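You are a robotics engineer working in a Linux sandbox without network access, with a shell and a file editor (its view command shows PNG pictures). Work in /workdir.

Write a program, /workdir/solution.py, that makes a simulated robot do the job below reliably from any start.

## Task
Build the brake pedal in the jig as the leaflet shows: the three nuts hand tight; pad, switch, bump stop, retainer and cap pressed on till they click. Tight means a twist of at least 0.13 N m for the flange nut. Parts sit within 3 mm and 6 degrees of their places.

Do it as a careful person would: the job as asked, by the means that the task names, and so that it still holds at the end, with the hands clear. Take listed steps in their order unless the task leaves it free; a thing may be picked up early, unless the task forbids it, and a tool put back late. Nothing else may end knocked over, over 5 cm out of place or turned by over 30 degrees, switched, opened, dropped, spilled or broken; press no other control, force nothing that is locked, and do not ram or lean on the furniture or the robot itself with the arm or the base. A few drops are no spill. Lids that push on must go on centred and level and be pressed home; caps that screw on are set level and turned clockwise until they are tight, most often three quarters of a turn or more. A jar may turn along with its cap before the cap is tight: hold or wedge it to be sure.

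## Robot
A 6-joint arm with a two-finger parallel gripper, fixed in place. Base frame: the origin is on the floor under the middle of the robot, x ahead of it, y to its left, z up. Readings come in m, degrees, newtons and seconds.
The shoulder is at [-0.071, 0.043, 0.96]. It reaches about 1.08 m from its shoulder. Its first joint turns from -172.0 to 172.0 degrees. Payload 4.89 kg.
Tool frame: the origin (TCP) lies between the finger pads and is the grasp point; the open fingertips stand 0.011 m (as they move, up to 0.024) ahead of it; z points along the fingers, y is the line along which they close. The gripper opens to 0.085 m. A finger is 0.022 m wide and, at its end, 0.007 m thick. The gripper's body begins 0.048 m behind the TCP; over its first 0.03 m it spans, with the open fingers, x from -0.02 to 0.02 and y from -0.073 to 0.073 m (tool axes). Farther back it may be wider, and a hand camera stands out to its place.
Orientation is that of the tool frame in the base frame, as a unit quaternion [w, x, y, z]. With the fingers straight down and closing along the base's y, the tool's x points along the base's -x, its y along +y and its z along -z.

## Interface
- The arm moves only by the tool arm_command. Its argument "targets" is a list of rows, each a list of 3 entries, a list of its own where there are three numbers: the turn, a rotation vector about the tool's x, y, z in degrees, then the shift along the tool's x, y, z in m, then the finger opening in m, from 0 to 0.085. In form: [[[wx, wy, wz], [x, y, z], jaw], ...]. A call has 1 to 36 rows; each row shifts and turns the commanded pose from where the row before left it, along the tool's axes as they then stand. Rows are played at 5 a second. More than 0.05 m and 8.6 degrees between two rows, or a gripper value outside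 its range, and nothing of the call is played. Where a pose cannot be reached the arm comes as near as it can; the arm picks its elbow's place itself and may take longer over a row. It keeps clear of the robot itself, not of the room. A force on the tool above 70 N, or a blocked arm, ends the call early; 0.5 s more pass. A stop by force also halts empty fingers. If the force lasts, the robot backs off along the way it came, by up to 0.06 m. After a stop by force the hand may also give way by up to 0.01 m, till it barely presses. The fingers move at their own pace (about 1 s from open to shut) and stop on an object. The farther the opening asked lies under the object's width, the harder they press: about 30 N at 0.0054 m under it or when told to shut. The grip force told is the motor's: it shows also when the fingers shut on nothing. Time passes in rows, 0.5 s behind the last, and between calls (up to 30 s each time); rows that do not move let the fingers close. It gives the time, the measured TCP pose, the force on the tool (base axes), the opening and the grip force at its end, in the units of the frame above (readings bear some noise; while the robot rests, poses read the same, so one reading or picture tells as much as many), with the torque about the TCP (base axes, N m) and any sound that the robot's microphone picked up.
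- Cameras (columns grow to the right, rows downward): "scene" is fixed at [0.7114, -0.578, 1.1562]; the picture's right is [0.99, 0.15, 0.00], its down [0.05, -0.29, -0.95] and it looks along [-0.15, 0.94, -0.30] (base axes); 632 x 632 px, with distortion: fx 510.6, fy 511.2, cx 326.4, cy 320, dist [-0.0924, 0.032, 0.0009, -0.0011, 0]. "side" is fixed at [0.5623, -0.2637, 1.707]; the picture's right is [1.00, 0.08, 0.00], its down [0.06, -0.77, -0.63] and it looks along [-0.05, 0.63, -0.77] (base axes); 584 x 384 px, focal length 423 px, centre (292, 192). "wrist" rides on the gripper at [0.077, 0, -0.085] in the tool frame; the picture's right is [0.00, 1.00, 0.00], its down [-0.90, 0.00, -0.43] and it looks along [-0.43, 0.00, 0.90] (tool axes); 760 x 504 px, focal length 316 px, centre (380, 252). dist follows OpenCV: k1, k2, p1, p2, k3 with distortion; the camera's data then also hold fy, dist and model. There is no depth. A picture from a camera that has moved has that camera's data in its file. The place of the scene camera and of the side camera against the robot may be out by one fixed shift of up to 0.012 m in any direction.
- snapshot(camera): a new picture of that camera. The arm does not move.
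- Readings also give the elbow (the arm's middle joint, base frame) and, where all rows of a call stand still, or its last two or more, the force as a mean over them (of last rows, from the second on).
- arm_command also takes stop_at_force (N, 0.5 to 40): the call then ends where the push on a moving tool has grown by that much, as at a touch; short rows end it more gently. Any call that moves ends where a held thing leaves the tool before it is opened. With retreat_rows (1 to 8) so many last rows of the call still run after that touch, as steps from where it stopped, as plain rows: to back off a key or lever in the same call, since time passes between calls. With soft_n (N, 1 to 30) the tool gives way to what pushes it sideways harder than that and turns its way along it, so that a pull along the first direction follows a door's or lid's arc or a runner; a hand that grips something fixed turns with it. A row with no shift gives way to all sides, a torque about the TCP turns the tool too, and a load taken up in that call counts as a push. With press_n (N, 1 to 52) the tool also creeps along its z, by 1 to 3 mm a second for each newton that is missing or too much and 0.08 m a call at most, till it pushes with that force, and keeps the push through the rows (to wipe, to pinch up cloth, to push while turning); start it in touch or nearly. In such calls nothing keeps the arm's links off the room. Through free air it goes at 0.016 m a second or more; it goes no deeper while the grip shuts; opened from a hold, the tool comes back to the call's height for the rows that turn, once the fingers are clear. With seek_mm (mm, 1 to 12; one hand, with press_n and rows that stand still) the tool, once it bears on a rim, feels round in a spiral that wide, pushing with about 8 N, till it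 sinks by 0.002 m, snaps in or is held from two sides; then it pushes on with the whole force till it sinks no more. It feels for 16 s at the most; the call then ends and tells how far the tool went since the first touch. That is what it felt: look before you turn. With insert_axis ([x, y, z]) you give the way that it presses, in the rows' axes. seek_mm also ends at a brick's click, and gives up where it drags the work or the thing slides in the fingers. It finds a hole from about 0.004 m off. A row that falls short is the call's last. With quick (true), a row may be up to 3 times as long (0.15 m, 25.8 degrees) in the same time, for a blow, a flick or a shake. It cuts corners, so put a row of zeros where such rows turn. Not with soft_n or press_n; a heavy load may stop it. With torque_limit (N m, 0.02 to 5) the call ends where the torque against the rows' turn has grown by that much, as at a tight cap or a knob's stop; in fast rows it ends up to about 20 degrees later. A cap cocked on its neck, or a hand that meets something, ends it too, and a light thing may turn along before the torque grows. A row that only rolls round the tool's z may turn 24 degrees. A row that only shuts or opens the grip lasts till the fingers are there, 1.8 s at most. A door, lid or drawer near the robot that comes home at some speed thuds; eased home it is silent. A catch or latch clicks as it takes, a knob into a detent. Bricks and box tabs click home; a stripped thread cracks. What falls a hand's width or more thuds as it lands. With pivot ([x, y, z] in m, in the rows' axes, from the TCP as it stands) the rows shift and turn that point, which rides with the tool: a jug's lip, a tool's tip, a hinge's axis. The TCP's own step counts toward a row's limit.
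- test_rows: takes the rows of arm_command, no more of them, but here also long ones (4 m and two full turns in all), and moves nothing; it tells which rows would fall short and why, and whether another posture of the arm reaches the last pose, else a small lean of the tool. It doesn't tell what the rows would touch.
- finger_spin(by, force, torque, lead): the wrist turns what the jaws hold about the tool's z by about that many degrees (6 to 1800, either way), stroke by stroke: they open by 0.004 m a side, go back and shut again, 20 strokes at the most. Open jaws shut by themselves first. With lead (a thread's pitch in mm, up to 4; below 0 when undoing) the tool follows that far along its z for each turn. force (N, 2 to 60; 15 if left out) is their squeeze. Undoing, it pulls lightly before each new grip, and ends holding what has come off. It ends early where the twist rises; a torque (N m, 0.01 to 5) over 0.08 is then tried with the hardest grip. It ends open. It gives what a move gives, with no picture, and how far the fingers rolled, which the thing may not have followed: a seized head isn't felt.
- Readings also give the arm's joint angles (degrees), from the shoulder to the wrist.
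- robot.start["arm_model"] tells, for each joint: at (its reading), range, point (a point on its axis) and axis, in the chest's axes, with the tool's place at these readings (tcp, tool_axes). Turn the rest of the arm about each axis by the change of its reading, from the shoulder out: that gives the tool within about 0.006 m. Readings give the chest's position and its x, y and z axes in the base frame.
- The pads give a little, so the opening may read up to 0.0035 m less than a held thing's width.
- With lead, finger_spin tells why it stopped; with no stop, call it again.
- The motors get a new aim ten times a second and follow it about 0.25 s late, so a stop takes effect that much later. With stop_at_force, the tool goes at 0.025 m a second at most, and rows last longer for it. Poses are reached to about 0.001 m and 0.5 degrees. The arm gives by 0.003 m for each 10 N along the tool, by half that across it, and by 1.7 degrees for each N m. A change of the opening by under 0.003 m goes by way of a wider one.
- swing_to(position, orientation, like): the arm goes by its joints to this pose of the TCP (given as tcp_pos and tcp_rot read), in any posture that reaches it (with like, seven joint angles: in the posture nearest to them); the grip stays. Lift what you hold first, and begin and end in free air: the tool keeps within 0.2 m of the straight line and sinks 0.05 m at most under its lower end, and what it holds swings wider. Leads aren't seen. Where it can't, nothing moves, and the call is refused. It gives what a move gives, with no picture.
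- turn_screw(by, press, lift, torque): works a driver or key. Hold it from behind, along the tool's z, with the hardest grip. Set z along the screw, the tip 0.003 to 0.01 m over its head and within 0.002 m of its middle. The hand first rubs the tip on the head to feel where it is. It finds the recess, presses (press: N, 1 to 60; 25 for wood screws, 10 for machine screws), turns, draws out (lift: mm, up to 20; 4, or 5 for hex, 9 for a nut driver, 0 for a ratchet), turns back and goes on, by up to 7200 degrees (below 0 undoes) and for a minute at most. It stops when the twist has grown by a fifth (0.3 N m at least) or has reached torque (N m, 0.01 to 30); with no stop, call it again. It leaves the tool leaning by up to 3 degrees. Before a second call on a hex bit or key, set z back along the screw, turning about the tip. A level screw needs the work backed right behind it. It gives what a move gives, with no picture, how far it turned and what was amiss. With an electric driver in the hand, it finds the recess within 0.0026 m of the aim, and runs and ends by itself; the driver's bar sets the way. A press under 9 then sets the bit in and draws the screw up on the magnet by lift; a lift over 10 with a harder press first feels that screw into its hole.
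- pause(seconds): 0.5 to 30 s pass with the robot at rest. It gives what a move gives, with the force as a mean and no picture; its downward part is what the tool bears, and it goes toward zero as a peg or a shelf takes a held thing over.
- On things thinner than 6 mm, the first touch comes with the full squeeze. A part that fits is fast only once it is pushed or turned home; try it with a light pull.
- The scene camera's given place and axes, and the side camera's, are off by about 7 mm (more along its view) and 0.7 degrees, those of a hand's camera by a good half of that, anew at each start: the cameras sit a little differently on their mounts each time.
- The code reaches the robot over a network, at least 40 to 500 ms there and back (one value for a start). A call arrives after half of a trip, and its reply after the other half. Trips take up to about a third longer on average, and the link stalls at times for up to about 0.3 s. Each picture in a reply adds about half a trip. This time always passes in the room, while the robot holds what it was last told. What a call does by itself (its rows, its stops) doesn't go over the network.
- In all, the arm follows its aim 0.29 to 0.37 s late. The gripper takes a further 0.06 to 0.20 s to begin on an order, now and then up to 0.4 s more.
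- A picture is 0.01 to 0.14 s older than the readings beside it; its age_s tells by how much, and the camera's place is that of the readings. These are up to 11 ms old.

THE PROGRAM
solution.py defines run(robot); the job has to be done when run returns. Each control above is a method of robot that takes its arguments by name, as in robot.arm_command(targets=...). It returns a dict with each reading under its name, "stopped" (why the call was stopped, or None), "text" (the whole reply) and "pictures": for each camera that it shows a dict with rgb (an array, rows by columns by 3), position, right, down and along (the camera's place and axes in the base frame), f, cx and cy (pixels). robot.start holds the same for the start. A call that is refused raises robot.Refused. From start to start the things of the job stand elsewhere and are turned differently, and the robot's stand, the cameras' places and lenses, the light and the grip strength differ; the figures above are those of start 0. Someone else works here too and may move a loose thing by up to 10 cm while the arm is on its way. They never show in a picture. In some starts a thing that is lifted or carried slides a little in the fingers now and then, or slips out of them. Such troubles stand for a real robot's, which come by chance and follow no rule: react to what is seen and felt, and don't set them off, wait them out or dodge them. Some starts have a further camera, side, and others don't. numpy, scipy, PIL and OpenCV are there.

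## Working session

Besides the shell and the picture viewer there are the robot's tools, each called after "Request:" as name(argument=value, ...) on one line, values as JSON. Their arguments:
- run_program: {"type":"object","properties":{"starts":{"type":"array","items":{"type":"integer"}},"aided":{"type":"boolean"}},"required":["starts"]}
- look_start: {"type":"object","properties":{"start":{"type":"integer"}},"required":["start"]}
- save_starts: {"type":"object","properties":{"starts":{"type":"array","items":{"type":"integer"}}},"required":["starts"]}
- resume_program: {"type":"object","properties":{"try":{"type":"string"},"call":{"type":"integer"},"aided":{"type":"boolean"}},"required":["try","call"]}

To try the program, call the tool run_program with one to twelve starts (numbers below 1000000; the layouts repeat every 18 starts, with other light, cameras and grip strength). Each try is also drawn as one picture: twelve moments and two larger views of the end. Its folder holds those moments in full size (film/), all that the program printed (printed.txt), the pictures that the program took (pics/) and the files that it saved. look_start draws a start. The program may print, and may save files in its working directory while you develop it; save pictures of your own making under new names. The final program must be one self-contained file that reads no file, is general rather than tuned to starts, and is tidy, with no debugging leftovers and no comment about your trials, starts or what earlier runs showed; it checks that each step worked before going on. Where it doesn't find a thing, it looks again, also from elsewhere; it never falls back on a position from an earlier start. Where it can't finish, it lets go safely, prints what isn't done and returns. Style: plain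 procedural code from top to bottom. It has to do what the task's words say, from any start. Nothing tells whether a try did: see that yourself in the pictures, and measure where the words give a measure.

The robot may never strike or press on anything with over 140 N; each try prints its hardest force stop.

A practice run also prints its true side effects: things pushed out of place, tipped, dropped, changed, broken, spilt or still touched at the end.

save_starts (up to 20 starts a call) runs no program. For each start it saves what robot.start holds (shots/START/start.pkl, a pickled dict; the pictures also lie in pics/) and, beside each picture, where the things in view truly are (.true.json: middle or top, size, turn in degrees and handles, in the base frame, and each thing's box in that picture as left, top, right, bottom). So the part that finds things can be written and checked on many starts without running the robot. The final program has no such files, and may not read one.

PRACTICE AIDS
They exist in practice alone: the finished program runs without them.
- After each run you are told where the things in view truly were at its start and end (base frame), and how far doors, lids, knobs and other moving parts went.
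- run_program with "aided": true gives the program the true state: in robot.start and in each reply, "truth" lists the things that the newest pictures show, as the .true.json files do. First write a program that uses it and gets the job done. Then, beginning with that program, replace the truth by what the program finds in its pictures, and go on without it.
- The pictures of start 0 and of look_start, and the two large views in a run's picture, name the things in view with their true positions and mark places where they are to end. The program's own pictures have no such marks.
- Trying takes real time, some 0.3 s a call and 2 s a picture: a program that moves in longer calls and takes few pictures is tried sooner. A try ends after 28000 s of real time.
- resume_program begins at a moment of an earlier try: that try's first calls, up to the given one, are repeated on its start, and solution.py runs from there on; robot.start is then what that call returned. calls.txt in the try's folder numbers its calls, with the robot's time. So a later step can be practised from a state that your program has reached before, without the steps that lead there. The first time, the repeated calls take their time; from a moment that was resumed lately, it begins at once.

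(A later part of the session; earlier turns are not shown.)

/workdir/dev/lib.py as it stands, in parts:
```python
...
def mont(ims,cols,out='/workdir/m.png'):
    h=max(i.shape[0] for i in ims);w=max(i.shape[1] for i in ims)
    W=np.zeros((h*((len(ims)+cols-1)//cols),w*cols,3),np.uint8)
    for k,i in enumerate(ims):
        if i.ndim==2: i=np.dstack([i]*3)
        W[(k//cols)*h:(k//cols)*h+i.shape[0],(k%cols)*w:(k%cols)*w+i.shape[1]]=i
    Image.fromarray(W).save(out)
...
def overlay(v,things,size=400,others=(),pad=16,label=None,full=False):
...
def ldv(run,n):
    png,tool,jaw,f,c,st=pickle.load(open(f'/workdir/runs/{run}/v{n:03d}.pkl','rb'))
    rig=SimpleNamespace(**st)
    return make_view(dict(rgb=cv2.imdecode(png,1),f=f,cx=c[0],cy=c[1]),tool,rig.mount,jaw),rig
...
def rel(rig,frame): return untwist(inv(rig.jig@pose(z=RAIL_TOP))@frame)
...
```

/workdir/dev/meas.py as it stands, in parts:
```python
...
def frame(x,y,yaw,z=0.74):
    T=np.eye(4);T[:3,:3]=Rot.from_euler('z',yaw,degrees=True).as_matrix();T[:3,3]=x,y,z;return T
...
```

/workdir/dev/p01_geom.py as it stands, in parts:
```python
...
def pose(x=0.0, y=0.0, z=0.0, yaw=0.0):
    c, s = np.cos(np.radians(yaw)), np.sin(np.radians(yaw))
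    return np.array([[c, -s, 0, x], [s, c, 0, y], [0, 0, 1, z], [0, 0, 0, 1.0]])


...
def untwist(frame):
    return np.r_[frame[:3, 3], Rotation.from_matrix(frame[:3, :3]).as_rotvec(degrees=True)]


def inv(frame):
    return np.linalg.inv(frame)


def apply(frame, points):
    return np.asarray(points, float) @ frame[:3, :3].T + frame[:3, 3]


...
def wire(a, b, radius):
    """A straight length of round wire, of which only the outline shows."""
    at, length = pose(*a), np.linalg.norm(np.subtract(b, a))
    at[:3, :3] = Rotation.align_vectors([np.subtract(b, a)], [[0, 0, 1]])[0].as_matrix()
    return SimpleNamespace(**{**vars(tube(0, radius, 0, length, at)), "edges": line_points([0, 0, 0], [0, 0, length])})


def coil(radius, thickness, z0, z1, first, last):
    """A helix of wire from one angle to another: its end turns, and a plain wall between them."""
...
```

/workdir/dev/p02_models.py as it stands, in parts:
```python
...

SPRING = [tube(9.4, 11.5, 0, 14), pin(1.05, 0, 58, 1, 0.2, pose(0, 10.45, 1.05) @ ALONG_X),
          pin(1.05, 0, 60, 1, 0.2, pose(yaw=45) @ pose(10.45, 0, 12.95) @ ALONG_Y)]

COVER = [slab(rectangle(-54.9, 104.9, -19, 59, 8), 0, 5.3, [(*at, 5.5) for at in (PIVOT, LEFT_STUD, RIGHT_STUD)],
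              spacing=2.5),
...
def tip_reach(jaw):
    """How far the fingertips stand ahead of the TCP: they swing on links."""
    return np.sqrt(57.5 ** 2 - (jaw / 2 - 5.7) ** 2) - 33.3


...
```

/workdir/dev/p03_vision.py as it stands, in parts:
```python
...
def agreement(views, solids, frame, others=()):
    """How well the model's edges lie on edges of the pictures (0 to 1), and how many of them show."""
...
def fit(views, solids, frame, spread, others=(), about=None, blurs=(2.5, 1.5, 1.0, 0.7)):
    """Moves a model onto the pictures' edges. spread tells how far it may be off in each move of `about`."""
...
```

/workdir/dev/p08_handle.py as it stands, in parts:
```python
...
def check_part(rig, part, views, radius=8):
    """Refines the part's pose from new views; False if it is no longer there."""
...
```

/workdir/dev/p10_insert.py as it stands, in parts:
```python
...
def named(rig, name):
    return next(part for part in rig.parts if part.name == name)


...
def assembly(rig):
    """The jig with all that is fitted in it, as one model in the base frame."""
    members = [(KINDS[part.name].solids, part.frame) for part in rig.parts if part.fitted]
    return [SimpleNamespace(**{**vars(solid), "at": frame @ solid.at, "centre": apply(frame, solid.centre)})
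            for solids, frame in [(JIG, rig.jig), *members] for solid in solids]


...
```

```bash
cd /workdir/dev; cat p10_insert.py t_dev.py t_c.py lib.py fd.py e3.py build.py lg.sh
```

```text
# ---------------------------------------------------------------- putting a part in its place

def step(name, base, place, gates, finish="rest", drop=0):
    """place: in the base part's frame; gates: the heights above it at which the part must find its way onto
    something; drop: how high it is let go, where the hand cannot follow it."""
    return SimpleNamespace(name=name, base=base, place=pose(*place), gates=gates, finish=finish, drop=drop)


STEPS = [
    step("housing", "jig", (0, 0, RAIL_TOP), (11,)),
    step("washer", "housing", (*PIVOT, 6), (85, 55.5), drop=20),
    step("lower bush", "housing", (*PIVOT, 8), (83, 53.5), drop=8),
    step("bump stop", "housing", (*PEG, 6), (15,), "click"),
    step("switch", "housing", (*BLADE, 6), (14,), "click"),
    step("arm", "housing", (*PIVOT, 12), (79, 21, 11)),
    step("upper bush", "housing", (*PIVOT, 25), (66, 36.5), drop=3),
    step("rod", "arm", (*ARM_PIN, 16.7), (31, 20)),
    step("sleeve", "housing", (*PIVOT, 41), (50, 20.5)),
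    step("retainer", "arm", (*ARM_PIN, 26.1), (10.5,), "click"),
    step("spacer", "housing", (*LEFT_STUD, 6), (76,)),
    step("spacer", "housing", (*RIGHT_STUD, 6), (76,)),
    step("spring", "housing", (*PIVOT, 41, 0.6), (50, 15)),
    step("washer", "housing", (*PIVOT, 56), (35, 5.5), drop=2),
    step("cover", "housing", (*PIVOT, 61), (30, 21)),
    step("nut", "housing", (*LEFT_STUD, 66.3), (15.7,), "screw"),
    step("nut", "housing", (*RIGHT_STUD, 66.3), (15.7,), "screw"),
    step("nut", "housing", (*PIVOT, 66.3), (24.7,), "screw"),
    step("pad", "arm", (246.7, -44.5, 0.5), (45.5,), "click"),
    step("cap", "housing", (*PIVOT, 82), (9,), "click"),
]


def named(rig, name):
    return next(part for part in rig.parts if part.name == name)


def place_of(rig, job):
    return (rig.jig if job.base == "jig" else named(rig, job.base).frame) @ job.place


def assembly(rig):
    """The jig with all that is fitted in it, as one model in the base frame."""
    members = [(KINDS[part.name].solids, part.frame) for part in rig.parts if part.fitted]
    return [SimpleNamespace(**{**vars(solid), "at": frame @ solid.at, "centre": apply(frame, solid.centre)})
            for solids, frame in [(JIG, rig.jig), *members] for solid in solids]


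def sight(rig, job, goal):
    """Looks at the carried part over its goal: corrects how it is held and gives the goal as it is seen."""
    view, solids, built = look(rig), KINDS[rig.carried.name].solids, [(assembly(rig), np.eye(4))]
    pads = view.tool @ pose(z=tip_reach(rig.grip.width) - 6)
    frame = fit([view], solids, view.tool @ rig.held, (0.6, 0.3, 0.6, 1, 2, 1), built, pads)
    say('  held moved', untwist(inv(pads) @ frame @ inv(view.tool @ rig.held) @ pads), agreement([view], solids, frame, built))
    rig.held = inv(view.tool) @ frame
    shift = fit([view], *built[0], (1, 1, 0.1, 0.02, 0.02, 0.2), [(solids, frame)], pose(*goal[:3, 3]))
    if job.base == "arm":
        arm = named(rig, "arm")
        others = [(thing, shift @ at) for thing, at in things(rig, arm)] + [(solids, frame)]
        seen = fit([view], ARM, shift @ arm.frame, (0.3, 0.3, 0.05, 0.02, 0.02, 1.5), others)
        say('  arm moved', untwist(inv(shift @ arm.frame) @ seen), agreement([view], ARM, seen, others))
        shift, arm.frame = seen @ inv(arm.frame), inv(shift) @ seen
    say('  goal moved', untwist(pose(*-goal[:3, 3]) @ shift @ pose(*goal[:3, 3])))
    return shift @ goal


def hold_over(rig, goal, height, within=0.4):
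    settle(rig, pose(z=height) @ goal @ inv(rig.held), within, rig.held[:3, 3])


def offset_from(rig, goal):
    """How the carried part stands against the goal: its shift and its turn about the upright."""
    frame = rig.tool @ rig.held
    return np.r_[frame[:3, 3] - goal[:3, 3], wrap(yaw_of(frame) - yaw_of(goal))]


def bring_over(rig, job):
    """Carries the part to just above its place; gives the pose in which it is to end."""
    goal = place_of(rig, job)
    room = surroundings(rig, goal[:3, 3], rig.carried)
    held = SimpleNamespace(tool=inv(rig.held), width=rig.grip.width)
    worth, goal = best_placing(rig, room, held, goals_like(job.name, goal), job.drop)
    say('placing', worth, rel(rig, goal))
    travel(rig, pose(z=job.gates[0] + 8) @ goal @ inv(rig.held))
    hold_over(rig, goal, job.gates[0] + 8, 2.0)
    return sight(rig, job, goal)


def next_aim(goal, misses, lever):
    """The pose near the goal at which the opening most likely lies, after these misses."""
    x, y, yaw = np.mgrid[-3:3.1:0.2, -3:3.1:0.2, -1.5:1.6:0.25]
    chance = np.exp(-0.5 * ((x ** 2 + y ** 2) / 0.8 ** 2 + (yaw / 0.5) ** 2))
    for miss in misses:
        apart = (x - miss[0]) ** 2 + (y - miss[1]) ** 2 + (lever * np.radians(yaw - miss[3])) ** 2
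        chance *= 1 - 0.8 * np.exp(-0.5 * apart / 0.55 ** 2)
    best = np.unravel_index(chance.argmax(), chance.shape)
    return pose(x[best], y[best]) @ goal @ pose(yaw=yaw[best])


def sink(rig, aim, height, pace, force=5.0):
    """Lowers the carried part, giving way to what pushes it sideways, till it is at this height or bears."""
    for _ in range(4):
        lower_to(rig, pose(z=height) @ aim @ inv(rig.held), force, pace)
        pushed = np.hypot(*rig.force[:2]) > 3
        if pushed:
            move(rig, pose(*0.13 * rig.force[:2]) @ rig.tool)
            aim = pose(*offset_from(rig, aim)[:2]) @ aim
        if not (rig.stopped and pushed):
            break
    return aim


def pass_gate(rig, job, goal, gate):
    """Works the part past a height at which it may meet a rim; gives the aim with which it passed, or None."""
    aim, misses = goal, []
    if offset_from(rig, goal)[2] > gate + 8:
        aim = sink(rig, aim, gate + 3, 2.5)
    height = min(gate + 2.5, offset_from(rig, goal)[2]) if not rig.stopped else offset_from(rig, goal)[2] + 1.5
    for _ in range(9):
        hold_over(rig, aim, height)
        aim = sink(rig, aim, max(gate - 4.5, job.drop), 1.0)
        offset = offset_from(rig, goal)
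        say('  gate', gate, offset, bool(rig.stopped))
        if not rig.stopped or offset[2] < gate - 3.5:
            return aim
        misses.append(offset)
        aim, height = next_aim(goal, misses, 60 if job.name in ("housing", "cover", "pad") else 0), offset[2] + 1.8
    return None


def feed(rig, job, goal):
    """Lowers the carried part through its gates onto its seat."""
    rig.stopped = None
    for gate in job.gates:
        goal = pass_gate(rig, job, goal, gate)
        if goal is None:
            return False
    if offset_from(rig, goal)[2] > job.drop + 7:
        goal = sink(rig, goal, job.drop + (0 if job.drop else 4), 2.5)
    if not job.drop:
        sink(rig, goal, -4, 1.0)
    say('  fed', offset_from(rig, goal), rig.force)
    return offset_from(rig, goal)[2] < job.drop + 2.5
import pickle,time,os,base64,traceback,zlib
np.set_printoptions(suppress=True,linewidth=200,precision=2)
LOGF=open('log.txt','w');NCALL=[0];NV=[0];T0=time.time()
def say(*a):
    LOGF.write(f'[{NCALL[0]} {time.time()-T0:.0f}s] '+' '.join(str(np.round(x,2)) if isinstance(x,(float,np.ndarray,np.floating)) else str(x) for x in a)+'\n');LOGF.flush()
class Spy:
    def __init__(s,robot): s._r=robot;s.start=robot.start;s.Refused=robot.Refused
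    def __getattr__(s,n):
        f=getattr(s._r,n)
        def g(**k):
            r=f(**k);NCALL[0]+=1
            if n!='snapshot':
                extra={a:b for a,b in r.items() if a not in ('stopped','text','clock','tcp_pos','tcp_rot','wrist_force','ft_torque','grip_width','grip_force','joint angles','elbow','chest position','chest axes','pictures','truth','joints allow a turn about the tool\'s z of')}
                opts={a:b for a,b in k.items() if a!='targets'}
                if r.get('stopped') or extra or opts or VERBOSE: say('  >',n,len(k.get('targets',[])),opts,'p',np.array(r['tcp_pos'])*1000,'F',r['wrist_force'],'T',r['ft_torque'],'w',r['grip_width']*1000,'g',r['grip_force'],(r['stopped'] or '')[:90],{a:b for a,b in extra.items() if not a.startswith('stopped')} or '')
            return r
        return g
VERBOSE=False
def state(rig): return {k:v for k,v in vars(rig).items() if k not in ('robot','reply')}
_look=look
def look(rig):
    v=_look(rig);NV[0]+=1
    ok,png=cv2.imencode('.png',v.rgb)
    pickle.dump((png,v.tool,v.jaw,v.f,v.centre,state(rig)),open(f'v{NV[0]:03d}.pkl','wb'));v.n=NV[0];say('  view',NV[0])
    return v
def checkpoint(rig,name):
    pickle.dump((state(rig),NCALL[0],NV[0]),open(f'cp_{name}.pkl','wb'));say('CHECKPOINT',name,'call',NCALL[0],'clock',rig.reply['clock'])
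def dev_rig(robot):
    robot=Spy(robot)
    if 'RESUME' in globals():
        st,NCALL[0],NV[0]=pickle.loads(zlib.decompress(base64.b64decode(RESUME)))
        rig=SimpleNamespace(robot=robot,**st);rig.reply={'clock':0};rig.heard=[]
        if 'tcp_pos' in robot.start: take_reading(rig,robot.start)
        return rig,True
    return make_rig(robot),False
def rel(rig,frame): return untwist(inv(rig.jig@pose(z=RAIL_TOP))@frame)
def do_step(rig,k):
    job=STEPS[k];say('=== STEP',k,job.name)
    goal=place_of(rig,job)
    for i in range(3):
        part=min((p for p in rig.parts if p.name==job.name and not p.fitted),key=lambda p:gap(p.frame,goal))
        grip=choose_grip(rig,part,(0,10,-10),goal,job.drop)
        say({a:b for a,b in vars(grip).items() if a!='tool'},yaw_of(grip.tool))
        ok=grasp(rig,part,grip);say('grasp',ok,rig.width,grip.width)
        if ok: break
        look_again(rig,part,part.frame[:3,3]);say('found',rel(rig,part.frame))
    move(rig,pose(z=20)@rig.tool,step=10)
    goal=bring_over(rig,job)
    checkpoint(rig,f'over{k}')
    if job.finish=='screw': raise Trouble('stop here')
    rig.heard=[]
    if not feed(rig,job,goal): look(rig);raise Trouble('feed')
    if job.finish=='click':
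        for f in (12,17,22):
            if 'snap' in rig.heard: break
            play(rig,[rig.tool]*5,press_n=f);say('pressed',f,offset_from(rig,goal))
    let_go(rig)
    part.frame,part.fitted=goal,True
    move(rig,raised(rig,rig.tool,moving_points(rig)),step=25)
    look(rig)
    checkpoint(rig,f'done{k}')
def run(robot):
    global VERBOSE
    rig,resumed=dev_rig(robot)
    if not resumed:
        prepare(rig)
        checkpoint(rig,'prepared')
    VERBOSE=True
    for p in rig.parts:
        if p.name=='washer' and not p.fitted and tilt_of(p.frame)<15: p.frame=pose(*p.frame[:2,3],rig.jig[2,3]+12,yaw_of(p.frame))
    for k in range(sum(p.fitted for p in rig.parts),LAST): do_step(rig,k)
LAST=20
import glob,pickle,sys,time,json
from PIL import Image
for f in sorted(glob.glob('/workdir/dev/p[0-9][0-9]_*.py')): exec(compile(open(f).read(),f,'exec'))
def mont(ims,cols,out='/workdir/m.png'):
    h=max(i.shape[0] for i in ims);w=max(i.shape[1] for i in ims)
    W=np.zeros((h*((len(ims)+cols-1)//cols),w*cols,3),np.uint8)
    for k,i in enumerate(ims):
        if i.ndim==2: i=np.dstack([i]*3)
        W[(k//cols)*h:(k//cols)*h+i.shape[0],(k%cols)*w:(k%cols)*w+i.shape[1]]=i
    Image.fromarray(W).save(out)
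def rpose(r):
    w,x,y,z=r['tcp_rot'];T=np.eye(4);T[:3,:3]=Rotation.from_quat([x,y,z,w]).as_matrix();T[:3,3]=np.array(r['tcp_pos'])*1000;return T
def overlay(v,things,size=400,others=(),pad=16,label=None,full=False):
    U=[seen_edges(v,s,T,others)[1] for s,T in things];u=np.vstack(U+[np.zeros((0,2))])
    if full or len(u)<3: c=np.array([380,252.]);s=size/760;sz=(size,int(size*504/760))
    else: c=(u.min(0)+u.max(0))/2;s=size/((u.max(0)-u.min(0)).max()+pad);sz=(size,size)
    o=np.array(sz)/2
    im=cv2.warpAffine(np.clip(v.image*0.5+v.rgb*0.5,0,255).astype(np.uint8),np.array([[s,0,o[0]-c[0]*s],[0,s,o[1]-c[1]*s]]),sz,flags=cv2.INTER_CUBIC)
    for q in (u-c)*s+o: cv2.circle(im,tuple(np.round(q*8).astype(int)),5,(255,0,255),-1,cv2.LINE_AA,3)
    if label: cv2.putText(im,label,(3,14),0,0.45,(255,0,0),1,cv2.LINE_AA)
    return im
def ldview(path,mount=None):
    rgb,tool,jaw,f,c=pickle.load(open(path,'rb'))[:5]
    return make_view(dict(rgb=rgb,f=f,cx=c[0],cy=c[1]),tool,CAMERA if mount is None else mount,jaw)
def ldsurvey(d):
    S=pickle.load(open(d+'/survey.pkl','rb'))
    V=[make_view(dict(rgb=l[0],f=l[3],cx=l[4][0],cy=l[4][1]),l[1],S['mount'],l[2]) for l in S['log']]
    return V,S
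def ldv(run,n):
    png,tool,jaw,f,c,st=pickle.load(open(f'/workdir/runs/{run}/v{n:03d}.pkl','rb'))
    rig=SimpleNamespace(**st)
    return make_view(dict(rgb=cv2.imdecode(png,1),f=f,cx=c[0],cy=c[1]),tool,rig.mount,jaw),rig
def say(*a): print(*a)
def rel(rig,frame): return untwist(inv(rig.jig@pose(z=RAIL_TOP))@frame)
np.set_printoptions(suppress=True,linewidth=200,precision=2)
from lib import *
def fitdims(fn,p,views,fixed=(),blurs=(2.5,1.5,1.0,0.7,0.7),prior=0.5,tag=''):
    """fn(params,k)->(solids,frame,others) for view k"""
    keys=[k for k in p if k not in fixed];p=dict(p);p0=dict(p)
    for blur in blurs:
        A=[];O=[];W=[]
        for k,v in enumerate(views):
            so,T,oth=fn(SimpleNamespace(**p),k);eye=v.camera[:3,3]
            P,D=edge_points(so,apply(inv(T),eye));P=apply(T,P);D=D@T[:3,:3].T
            r=(P-eye)/np.linalg.norm(P-eye,axis=1,keepdims=True)
            ok=(np.abs((r*D).sum(1))<0.97)&in_sight(v,P);ok[ok]=~hidden(P[ok],eye,[(so,T),*oth])
            if ok.sum()<8: continue
            uv=project(v,P);n=(project(v,P+0.1*D)-uv)[:,::-1]*[1,-1];n/=np.linalg.norm(n,axis=1,keepdims=True)+1e-9
            cols=[]
            for key in keys:
                for h in (0.003,-0.003):
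                    s2,T2,_=fn(SimpleNamespace(**{**p,key:p[key]+h}),k);P2=edge_points(s2,apply(inv(T2),eye))[0]
                    if len(P2)==len(P): break
                cols.append(((project(v,apply(T2,P2))-uv)*n).sum(1)[ok]/h if len(P2)==len(P) else np.zeros(ok.sum()))
            o,w=edges_across(v,uv[ok],n[ok],8);A.append(np.array(cols).T);O.append(o);W.append(w)
        A,O,W=map(np.vstack,(A,O,W))
        d=best_step(A,O,W,np.full(len(keys),prior),np.array([p0[k]-p[k] for k in keys]),blur)
        for k,e in zip(keys,d): p[k]+=e
    sd=np.sqrt(np.diag(np.linalg.inv(A.T@A*0.5+prior*np.eye(len(keys)))))
    print(tag,' '.join(f'{k}={p[k]:.2f}'+('?' if s>0.15 else '') for k,s in zip(keys,sd)),'n',len(A))
    return p
from fd import *
V=[ldv('022_start4',n)[0] for n in range(22,30)];rig=ldv('022_start4',22)[1]
F=pose(39,36)@named(rig,'spring').frame
def spring(q): return coil(q.r,q.t,q.z0,q.z1,90,1485+q.a)+[wire((0,q.r,q.z0),(q.l0,q.r,q.z0),q.t/2),wire(apply(pose(yaw=45+q.a),(q.r,0,q.z1)),apply(pose(yaw=45+q.a),(q.r,q.l1,q.z1)),q.t/2)]
fn=lambda q,k:(spring(q),F@pose(q.x,q.y,0,q.yaw),[])
p=dict(x=0,y=0,yaw=0,r=10.45,t=2.1,z0=1.05,z1=13,a=0,l0=58,l1=60)
p=fitdims(fn,p,V,('r','t','z0','z1','a','l0','l1'),blurs=(4,2.5,1.5))
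p=fitdims(fn,p,V,('l0','l1'))
q=SimpleNamespace(**p);so,T,_=fn(q,0)
ims=[]
for v in V:
    u=project(v,apply(T,[[0,0,7]]))[0];s=190/45
    im=cv2.warpAffine(np.clip(v.image*0.5+v.rgb*0.5,0,255).astype(np.uint8),np.array([[s,0,190-u[0]*s],[0,s,190-u[1]*s]]),(380,380),flags=cv2.INTER_CUBIC)
    for w in (seen_edges(v,so,T)[1]-u)*s+190: cv2.circle(im,tuple(np.round(w*8).astype(int)),10,(255,0,255),-1,cv2.LINE_AA,3)
    ims.append(im)
print(agreement(V,so,T),agreement(V,SPRING,T))
mont(ims,4)
import sys,glob,base64,zlib,pickle
# usage: build.py [tail.py ...] [cp file]  -> /workdir/solution.py
src=''.join(open(f).read() for f in sorted(glob.glob('/workdir/dev/p[0-9]*_*.py')))
for t in sys.argv[1:]:
    if t.endswith('.pkl'):
        b=open(t,'rb').read();src+='\nRESUME=%r\n'%base64.b64encode(zlib.compress(b)).decode();print('resume at call',pickle.loads(b)[1])
    else: src+='\n\n'+open('/workdir/dev/'+t).read()
compile(src,'solution.py','exec')
open('/workdir/solution.py','w').write(src)
print(len(src.splitlines()),'lines')
#!/bin/bash
# compact log: drop plain free moves
grep -v -E "arm_command [0-9]+ \{\} .* g [0-9.]+  $" /workdir/runs/$1/log.txt | grep -v "  view " | sed -e 's/stopped in row/stop/; s/the force on the tool changed by as much as was asked[^{]*/force /; s/arm_command/ac/; s/np.float64//g' | cut -c1-${2:-260}
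```

```bash
cd /workdir/dev; export OMP_NUM_THREADS=1; sed -i "s/p=fitdims(fn,p,V,('l0','l1'))/p=fitdims(fn,p,V,('l0','l1','t'),blurs=(1.5,1,0.7),prior=5)/" e3.py; time python e3.py
```

```text
 x=0.14 y=-1.31 yaw=0.55 n 2246
 x=-0.57 y=-1.56 yaw=0.79 r=10.81 z0=1.59 z1=11.77 a=0.02 n 2285
(0.6248426113055872, 2281) (0.430907338281527, 2453)
real	0m16.560s
user	0m16.025s
sys	0m0.332s
```

View /workdir/m.png

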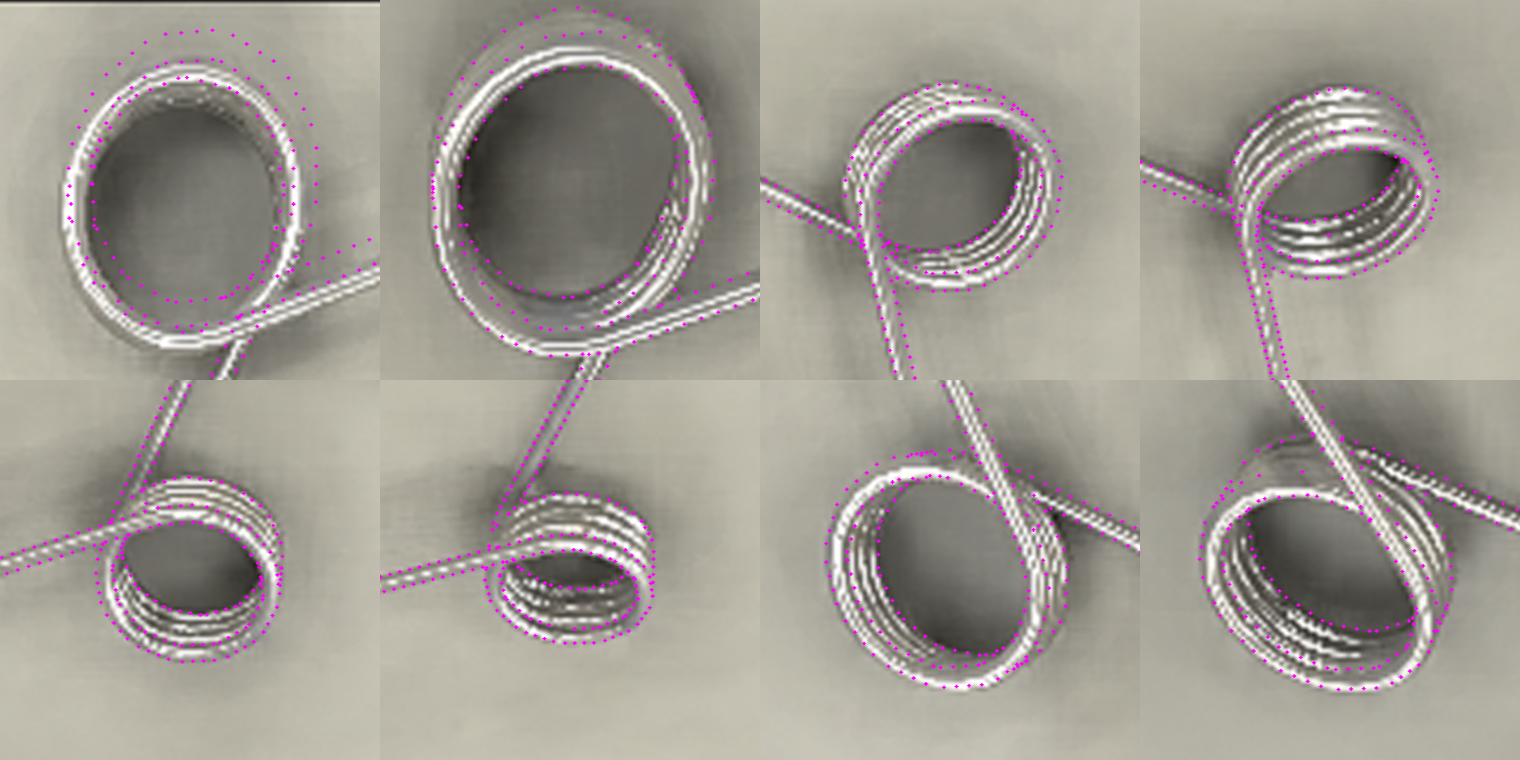

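```bash
cd /workdir; ls runs; ls runs/022_start4 | head -60; tail -30 runs/022_start4/printed.txt; cat dev/t_d.py; tail -5 runs/022_start4/log.txt
```

```text
002_start1
003_start4
004_start4
005_start4
006_start2
007_start0
007_start1
007_start14
007_start15
007_start16
007_start2
007_start3
007_start5
007_start8
007_start9
008_start2
008_start5
009_start1
009_start10
009_start11
009_start12
009_start13
009_start14
009_start17
009_start6
009_start7
010_start14
010_start2
010_start4
010_start5
011_start2
012_start4
013_start4
014_start4
015_start4
016_start4
017_start4
018_start4
019_start4
020_start4
021_start4
022_start4
calls.txt
film
film.png
log.txt
pics
printed.txt
solution.py
v022.pkl
v023.pkl
v024.pkl
v025.pkl
v026.pkl
v027.pkl
v028.pkl
v029.pkl
v030.pkl
v031.pkl
v032.pkl
v033.pkl
v034.pkl
v035.pkl
v036.pkl
v037.pkl
v038.pkl
v039.pkl
def run(robot):
    rig,resumed=dev_rig(robot)
    for name,d in (('spring',125),('pad',170),('nut',125),('cap',125),('cover',175)):
        p=named(rig,name);c=apply(p.frame,KINDS[name].middle)+[0,0,KINDS[name].height/2]
        b=np.degrees(to_polar(pose(*c)@DOWN)[1]);rig.jaw=OPEN
        for yaw in ((-135,-45,45,135) if name in('spring','pad') else (-70,70)):
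            y=b+yaw
            for lean in ((0,-22) if name=='spring' else (-15,)):
                t=pose(*c,y)@twist([0,0,0,0,lean,0])@DOWN@pose(0.3*d-77,0,85-d-25)
                if not reachable(t): say('skip',name,yaw);continue
                travel(rig,t);say(name,yaw,lean);look(rig)
[79 155s]   view 37
[80 157s] cover -70 -15
[81 160s]   view 38
[82 163s] cover 70 -15
[83 164s]   view 39
```

```bash
cd /workdir; python - <<'E'
import json,glob
f=sorted(glob.glob('shots/4/pics/*wrist*.true.json')+glob.glob('shots/4/pics/*side*.true.json'))
print(f)
d=json.load(open(f[0]))
for t in (d if isinstance(d,list) else d.get('things',d)): print(t)
E
```

```text
['shots/4/pics/000_side.true.json', 'shots/4/pics/000_wrist.true.json']
{'name': 'pedal housing', 'centre': [0.347, 0.691, 0.786], 'size': [0.16, 0.121, 0.092], 'yaw': -172.0, 'tilt': 0, 'foot_top_z': [0.74, 0.831], 'box': [186, 195, 252, 272]}
{'name': 'bare pedal arm', 'centre': [0.327, 0.377, 0.763], 'size': [0.291, 0.059, 0.046], 'yaw': -37.0, 'tilt': 0, 'foot_top_z': [0.74, 0.786], 'box': [308, 164, 356, 255]}
{'name': 'thrust washer', 'centre': [0.506, 0.159, 0.753], 'size': [0.026, 0.025, 0.002], 'yaw': -43.0, 'tilt': 0, 'foot_top_z': [0.752, 0.754], 'box': [374, 139, 383, 146]}
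{'name': 'flanged bush', 'centre': [0.613, 0.032, 0.748], 'size': [0.026, 0.025, 0.016], 'yaw': 121.0, 'tilt': 0, 'foot_top_z': [0.74, 0.756], 'box': [396, 106, 404, 114]}
{'name': 'spacer tube', 'centre': [0.507, 0.063, 0.768], 'size': [0.017, 0.016, 0.056], 'yaw': 125.0, 'tilt': 0, 'foot_top_z': [0.74, 0.795], 'box': [403, 122, 412, 139]}
{'name': 'thrust washer', 'centre': [0.542, 0.116, 0.753], 'size': [0.026, 0.025, 0.002], 'yaw': -31.0, 'tilt': 0, 'foot_top_z': [0.752, 0.754], 'box': [382, 127, 390, 134]}
{'name': 'flanged bush', 'centre': [0.589, 0.171, 0.748], 'size': [0.026, 0.025, 0.016], 'yaw': -75.0, 'tilt': 180, 'foot_top_z': [0.74, 0.756], 'box': [359, 121, 367, 129]}
{'name': 'spacer tube', 'centre': [0.638, 0.066, 0.768], 'size': [0.017, 0.016, 0.056], 'yaw': -60.0, 'tilt': 0, 'foot_top_z': [0.74, 0.795], 'box': [384, 94, 391, 111]}
{'name': 'push rod', 'centre': [0.074, 0.56, 0.745], 'size': [0.02, 0.11, 0.01], 'yaw': -134.0, 'tilt': 1, 'foot_top_z': [0.739, 0.75], 'box': [289, 295, 312, 336]}
{'name': 'spring sleeve', 'centre': [0.594, 0.247, 0.748], 'size': [0.018, 0.017, 0.015], 'yaw': -72.0, 'tilt': 0, 'foot_top_z': [0.74, 0.755], 'box': [336, 127, 342, 135]}
{'name': 'return spring', 'centre': [0.796, 0.176, 0.747], 'size': [0.097, 0.064, 0.014], 'yaw': -146.0, 'tilt': 0, 'foot_top_z': [0.74, 0.754], 'box': [325, 73, 345, 92]}
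{'name': 'housing cover', 'centre': [0.09, 0.663, 0.751], 'size': [0.16, 0.078, 0.022], 'yaw': -53.0, 'tilt': 0, 'foot_top_z': [0.74, 0.762], 'box': [225, 289, 289, 359]}
{'name': 'ribbed pad', 'centre': [0.625, 0.292, 0.765], 'size': [0.068, 0.017, 0.05], 'yaw': 137.0, 'tilt': 0, 'foot_top_z': [0.74, 0.79], 'box': [315, 110, 328, 137]}
{'name': 'rod retainer', 'centre': [0.526, 0.2, 0.746], 'size': [0.018, 0.018, 0.013], 'yaw': -79.0, 'tilt': 0, 'foot_top_z': [0.74, 0.753], 'box': [359, 139, 366, 146]}
{'name': 'bump stop', 'centre': [0.617, 0.218, 0.754], 'size': [0.016, 0.016, 0.028], 'yaw': -135.0, 'tilt': 0, 'foot_top_z': [0.74, 0.768], 'box': [342, 117, 348, 127]}
{'name': 'stop lamp switch', 'centre': [0.675, 0.347, 0.755], 'size': [0.02, 0.046, 0.03], 'yaw': 80.0, 'tilt': 0, 'foot_top_z': [0.74, 0.77], 'box': [295, 111, 303, 126]}
```

```bash
cd /workdir/dev; ./lg.sh 021_start4 200 | tail -62; ls ../runs/021_start4
```

```text
[259 319s]   > ac 12 {'stop_at_force': 6.0} p [507.2  62.8 803.3] F [-0.3, -0.5, 0.4] T [0.01, 0.01, 0.03] w 28.7 g 0.0  
[261 321s]   > ac 1 {} p [507.3  63.  802.4] F [-0.5, -0.6, -0.5] T [0.01, 0.02, 0.0] w 16.5 g 37.5  {'mean force': [-0.38, -0.04, 0.18]}
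[261 321s] grasp True 16.5 16.8
[262 323s] placing 3.91 [-40.01  38.66   5.97   0.     0.    90.04]
[264 334s]   held moved [-0.03  0.03 -0.15  0.15  0.45  0.  ] (0.7602648721276264, 98)
[264 334s]   goal moved [-0.15 -0.32  0.06 -0.01  0.   -0.  ]
[264 334s] CHECKPOINT over10 call 264 clock 544.6
[265 336s]   > ac 3 {'stop_at_force': 5.0} p [353.3 572.6 908.7] F [-0.3, -0.4, -0.1] T [-0.04, -0.03, 0.0] w 16.5 g 38.1  
[267 343s]   > ac 7 {'stop_at_force': 5.0} p [352.2 570.9 901.7] F [0.5, 0.8, -0.3] T [0.01, 0.02, 0.01] w 16.5 g 37.7  
[267 343s]   gate 76 [-0.13 -0.53 71.42 -0.1 ] False
[268 356s]   > ac 27 {'stop_at_force': 5.0} p [353.2 571.1 834.4] F [0.1, 3.1, 0.2] T [0.02, 0.01, 0.0] w 16.5 g 38.0  
[270 366s]   > ac 8 {'stop_at_force': 5.0} p [353.  571.2 830.5] F [-0.1, -0.6, -0.8] T [0.01, 0.01, 0.0] w 16.5 g 38.0 stop 7: force 
[270 366s]   fed [-0.79 -0.19  0.22 -0.1 ] [-0.1 -0.6 -0.8]
[271 369s]   > ac 1 {} p [353.  571.2 830.5] F [-0.8, -0.6, -0.2] T [0.0, -0.03, 0.03] w 22.7 g 0.0  {'mean force': [0.05, -0.27, 0.23]}
[273 372s] CHECKPOINT done10 call 273 clock 563.6
[273 372s] === STEP 11 spacer
[273 372s] {'width': 16.8, 'lean': 0, 'rank': 0, 'opening': 28.8, 'margin': (7.983465065352764)} 170.0
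[277 380s]   > ac 12 {'stop_at_force': 6.0} p [638.2  65.9 803. ] F [0.7, 0.9, 0.3] T [0.03, 0.0, -0.01] w 28.9 g 0.2  
[278 381s]   > ac 1 {} p [638.2  65.9 803.2] F [-0.2, 0.2, 0.4] T [0.01, 0.04, -0.01] w 16.7 g 37.5  {'mean force': [-0.05, -0.19, 0.22]}
[278 381s] grasp True 16.7 16.8
[279 383s] placing 3.98 [87.99 38.75  5.97  0.    0.   90.04]
[281 391s]   held moved [-0.28  0.04 -0.27  0.02  0.26  0.  ] (0.7485446613199018, 102)
[281 391s]   goal moved [ 0.11 -0.27 -0.   -0.01 -0.01 -0.05]
[281 391s] CHECKPOINT over11 call 281 clock 583.4
[283 397s]   > ac 8 {'stop_at_force': 5.0} p [443.5 481.  902.1] F [-1.1, 0.5, -1.4] T [0.02, -0.01, -0.04] w 16.7 g 38.3  
[283 397s]   gate 76 [ 0.42  0.22 71.21  0.17] False
[284 413s]   > ac 27 {'stop_at_force': 5.0} p [443.9 480.7 834.1] F [0.5, 0.7, -1.5] T [-0.01, 0.02, -0.01] w 16.7 g 37.7  
[285 418s]   > ac 8 {'stop_at_force': 5.0} p [443.6 481.  831. ] F [0.0, -0.2, 0.1] T [-0.03, 0.02, -0.01] w 16.7 g 37.4 stop 8: force 
[285 418s]   fed [0.32 0.02 0.11 0.06] [ 0.  -0.2  0.1]
[286 420s]   > ac 1 {} p [443.6 481.  831. ] F [0.0, 0.1, 0.7] T [0.02, 0.01, -0.01] w 22.7 g 0.1  {'mean force': [-0.04, 0.22, 0.18]}
[288 423s] CHECKPOINT done11 call 288 clock 600.7
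[288 423s] === STEP 12 spring
[288 423s] {'width': 23, 'lean': 0, 'rank': 0, 'opening': 35, 'margin': (4.735220642922918)} -112.0
[293 431s]   > ac 11 {'stop_at_force': 6.0} p [793.2 197.8 767.2] F [-0.6, -0.7, 0.5] T [0.01, 0.02, 0.01] w 34.7 g 0.0  
[294 432s]   > ac 1 {} p [793.2 197.8 767.1] F [0.1, 0.3, -0.3] T [0.01, 0.0, 0.01] w 22.7 g 38.1  {'mean force': [0.02, -0.13, 0.16]}
[294 432s] grasp True 22.7 23
[295 433s] placing 2.37 [ 0.02 -0.31 40.97  0.    0.    0.64]
[298 443s]   held moved [ 0.02 -0.06  0.14 -0.07 -1.41  0.39] (0.4376355806808515, 132)
[298 443s]   goal moved [ 0.07 -0.52  0.1  -0.01  0.   -0.07]
[298 443s] CHECKPOINT over12 call 298 clock 623.7
[299 446s]   > ac 3 {'stop_at_force': 5.0} p [354.6 515.4 883.5] F [-0.1, 0.2, -0.5] T [0.02, 0.0, -0.03] w 22.7 g 37.6  
[306 455s]   > ac 7 {'stop_at_force': 5.0} p [353.7 515.5 876.8] F [0.7, -0.3, -0.1] T [-0.01, 0.01, 0.0] w 22.7 g 37.5  
[306 455s]   gate 50 [-0.19 -0.22 46.5  -0.17] False
[307 459s]   > ac 12 {'stop_at_force': 5.0} p [354.1 515.3 847.8] F [0.2, 0.4, 0.3] T [0.0, 0.02, 0.02] w 22.7 g 37.7  
[314 470s]   > ac 7 {'stop_at_force': 5.0} p [354.4 516.3 846.2] F [0.1, -0.3, 0.0] T [0.0, -0.01, -0.02] w 22.7 g 37.3 stop 6: force 
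[314 470s]   gate 15 [ 0.51  0.58 15.9  -0.17] True
[317 478s]   > ac 8 {'stop_at_force': 5.0} p [353.1 516.  846.4] F [0.0, 0.2, 1.6] T [-0.02, -0.03, 0.01] w 22.7 g 37.7 stop 7: force 
[317 478s]   gate 15 [-0.79  0.28 16.1  -0.17] True
[321 487s]   > ac 8 {'stop_at_force': 5.0} p [354.  515.3 846.3] F [-0.3, 1.3, 0.3] T [-0.02, 0.03, 0.03] w 22.7 g 37.6 stop 7: force 
[321 487s]   gate 15 [ 0.22 -0.68 16.    0.42] True
[328 500s]   > ac 8 {'stop_at_force': 5.0} p [354.3 515.8 846.2] F [0.4, -0.6, 0.6] T [-0.03, -0.01, 0.01] w 22.7 g 37.8 stop 6: force 
[328 500s]   gate 15 [ 0.51  0.1  15.9  -0.28] True
[335 515s]   > ac 7 {'stop_at_force': 5.0} p [353.9 515.6 846.2] F [0.0, -0.4, 1.6] T [-0.01, -0.01, -0.01] w 22.7 g 37.7 stop 6: force 
[335 515s]   gate 15 [-0.09 -0.2  15.9  -0.17] True
[342 528s]   > ac 8 {'stop_at_force': 5.0} p [354.4 516.8 846.2] F [0.1, -0.1, 0.6] T [-0.03, -0.04, 0.01] w 22.7 g 37.8 stop 7: force 
[342 528s]   gate 15 [ 0.51  1.08 15.9  -0.17] True
[347 538s]   > ac 7 {'stop_at_force': 5.0} p [353.  514.7 846.3] F [0.3, 0.0, 0.5] T [0.0, -0.01, 0.02] w 22.7 g 37.6 stop 6: force 
[347 538s]   gate 15 [-0.89 -1.02 16.   -0.17] True
[354 552s]   > ac 8 {'stop_at_force': 5.0} p [353.3 517.1 846.3] F [-0.3, 0.0, 0.3] T [0.0, -0.02, -0.02] w 22.7 g 38.1 stop 7: force 
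[354 552s]   gate 15 [-0.44  1.19 16.    0.31] True
[361 565s]   > ac 8 {'stop_at_force': 5.0} p [355.2 515.9 845.8] F [-0.2, 0.2, -0.5] T [0.01, 0.02, 0.0] w 22.7 g 37.8 stop 7: force 
[361 565s]   gate 15 [ 1.31  0.18 15.5   0.3 ] True
calls.txt
cp_done10.pkl
cp_done11.pkl
cp_done7.pkl
cp_done8.pkl
cp_done9.pkl
cp_over10.pkl
cp_over11.pkl
cp_over12.pkl
cp_over7.pkl
cp_over8.pkl
cp_over9.pkl
film
film.png
log.txt
pics
printed.txt
solution.py
v050.pkl
v051.pkl
v052.pkl
v053.pkl
v054.pkl
v055.pkl
v056.pkl
v057.pkl
v058.pkl
v059.pkl
v060.pkl
v061.pkl
v062.pkl
v063.pkl
v064.pkl
v065.pkl
v066.pkl
v067.pkl
```

```bash
cd /workdir/dev; export OMP_NUM_THREADS=1; cp p02_models.py /tmp/p02_old.py; python - <<'E'
s=open('p02_models.py').read()
a=s.index('SPRING = [');b=s.index('COVER = [')
s=s[:a]+'''SPRING = (coil(10.7, 2.1, 1.2, 12.6, 90, 1485) + [wire((0, 10.7, 1.2), (59, 10.7, 1.2), 1.05)]
          + [wire(*apply(pose(yaw=45), [(10.7, 0, 12.6), (10.7, 61, 12.6)]), 1.05)])

'''+s[b:]
open('p02_models.py','w').write(s)
E
cat > e4.py <<'E'
from lib import *
v,rig=ldv('021_start4',66)
sp=named(rig,'spring');print(rel(rig,sp.frame))
f0=sp.frame.copy()
t=time.time();print(check_part(rig,sp,[v]),untwist(inv(f0)@sp.frame),time.time()-t, agreement([v],SPRING,sp.frame))
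ims=[overlay(v,[(SPRING,sp.frame)],500)]
v,rig=ldv('021_start4',67)
pads = v.tool @ pose(z=tip_reach(rig.grip.width) - 6)
built=[(assembly(rig),np.eye(4))]
print('held',untwist(rig.held))
for dx in (-1.5,0,1.5):
    fr=fit([v],SPRING,v.tool@pose(dx)@rig.held,(1.5,0.3,0.6,1,2,2),built,pads)
    print(untwist(inv(pads)@fr@inv(v.tool@rig.held)@pads),agreement([v],SPRING,fr,built))
ims.append(overlay(v,[(SPRING,fr)],500,built))
ims.append(overlay(v,[(SPRING[:25],fr)],500,built))
mont(ims,3)
E
python e4.py
```

```text
Traceback (most recent call last):
  File "/workdir/dev/e4.py", line 3, in <module>
    sp=named(rig,'spring');print(rel(rig,sp.frame))
                                 ~~~^^^^^^^^^^^^^^
  File "/workdir/dev/lib.py", line 34, in rel
    def rel(rig,frame): return untwist(inv(rig.jig@pose(z=RAIL_TOP))@frame)
                                       ~~~~~~~~~~~~~~~~~~~~~~~~~~~~~^~~~~~
ValueError: matmul: Input operand 1 does not have enough dimensions (has 0, gufunc core with signature (n?,k),(k,m?)->(n?,m?) requires 1)
```

View /workdir/m.png

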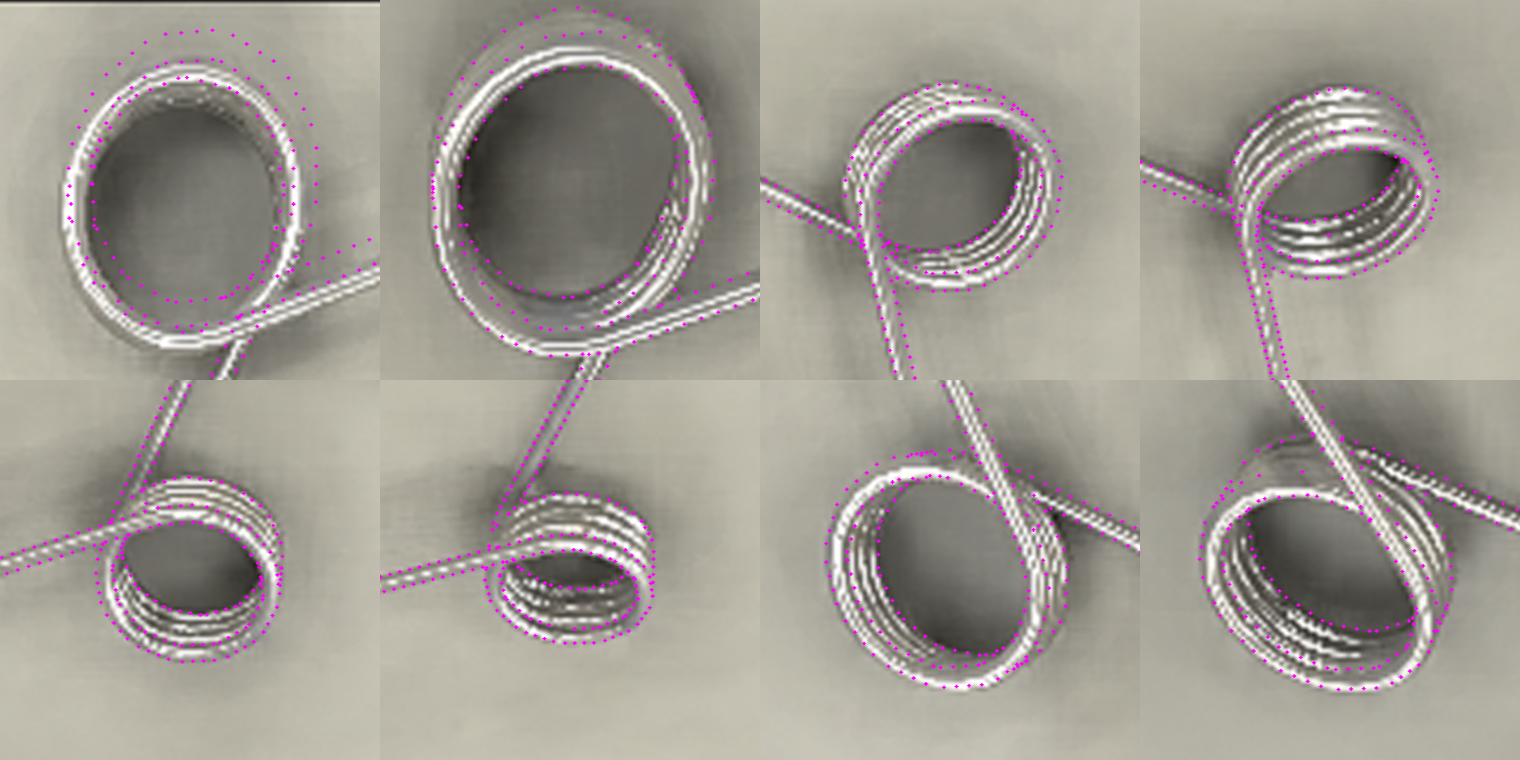

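```bash
cd /workdir/dev; export OMP_NUM_THREADS=1; sed -i "s/'021_start4',66/'021_start4',65/; s/'021_start4',67/'021_start4',66/" e4.py; python e4.py
```

```text
[ 536.31   87.31  -22.     -0.      0.   -101.48]
True [-0.11 -0.82 -0.    0.   -0.    0.62] 0.19308876991271973 (0.5598026610311551, 207)
held [   0.18    0.     26.77  100.65 -149.21   -0.02]
[ 0.75 -0.13  0.07 -0.34 -1.04  2.5 ] (0.6481829758281955, 153)
[ 0.82 -0.09 -0.01 -0.33 -1.04  2.55] (0.660563791437088, 153)
[ 0.92 -0.06 -0.12 -0.32 -1.05  2.5 ] (0.6630869198822276, 153)
```

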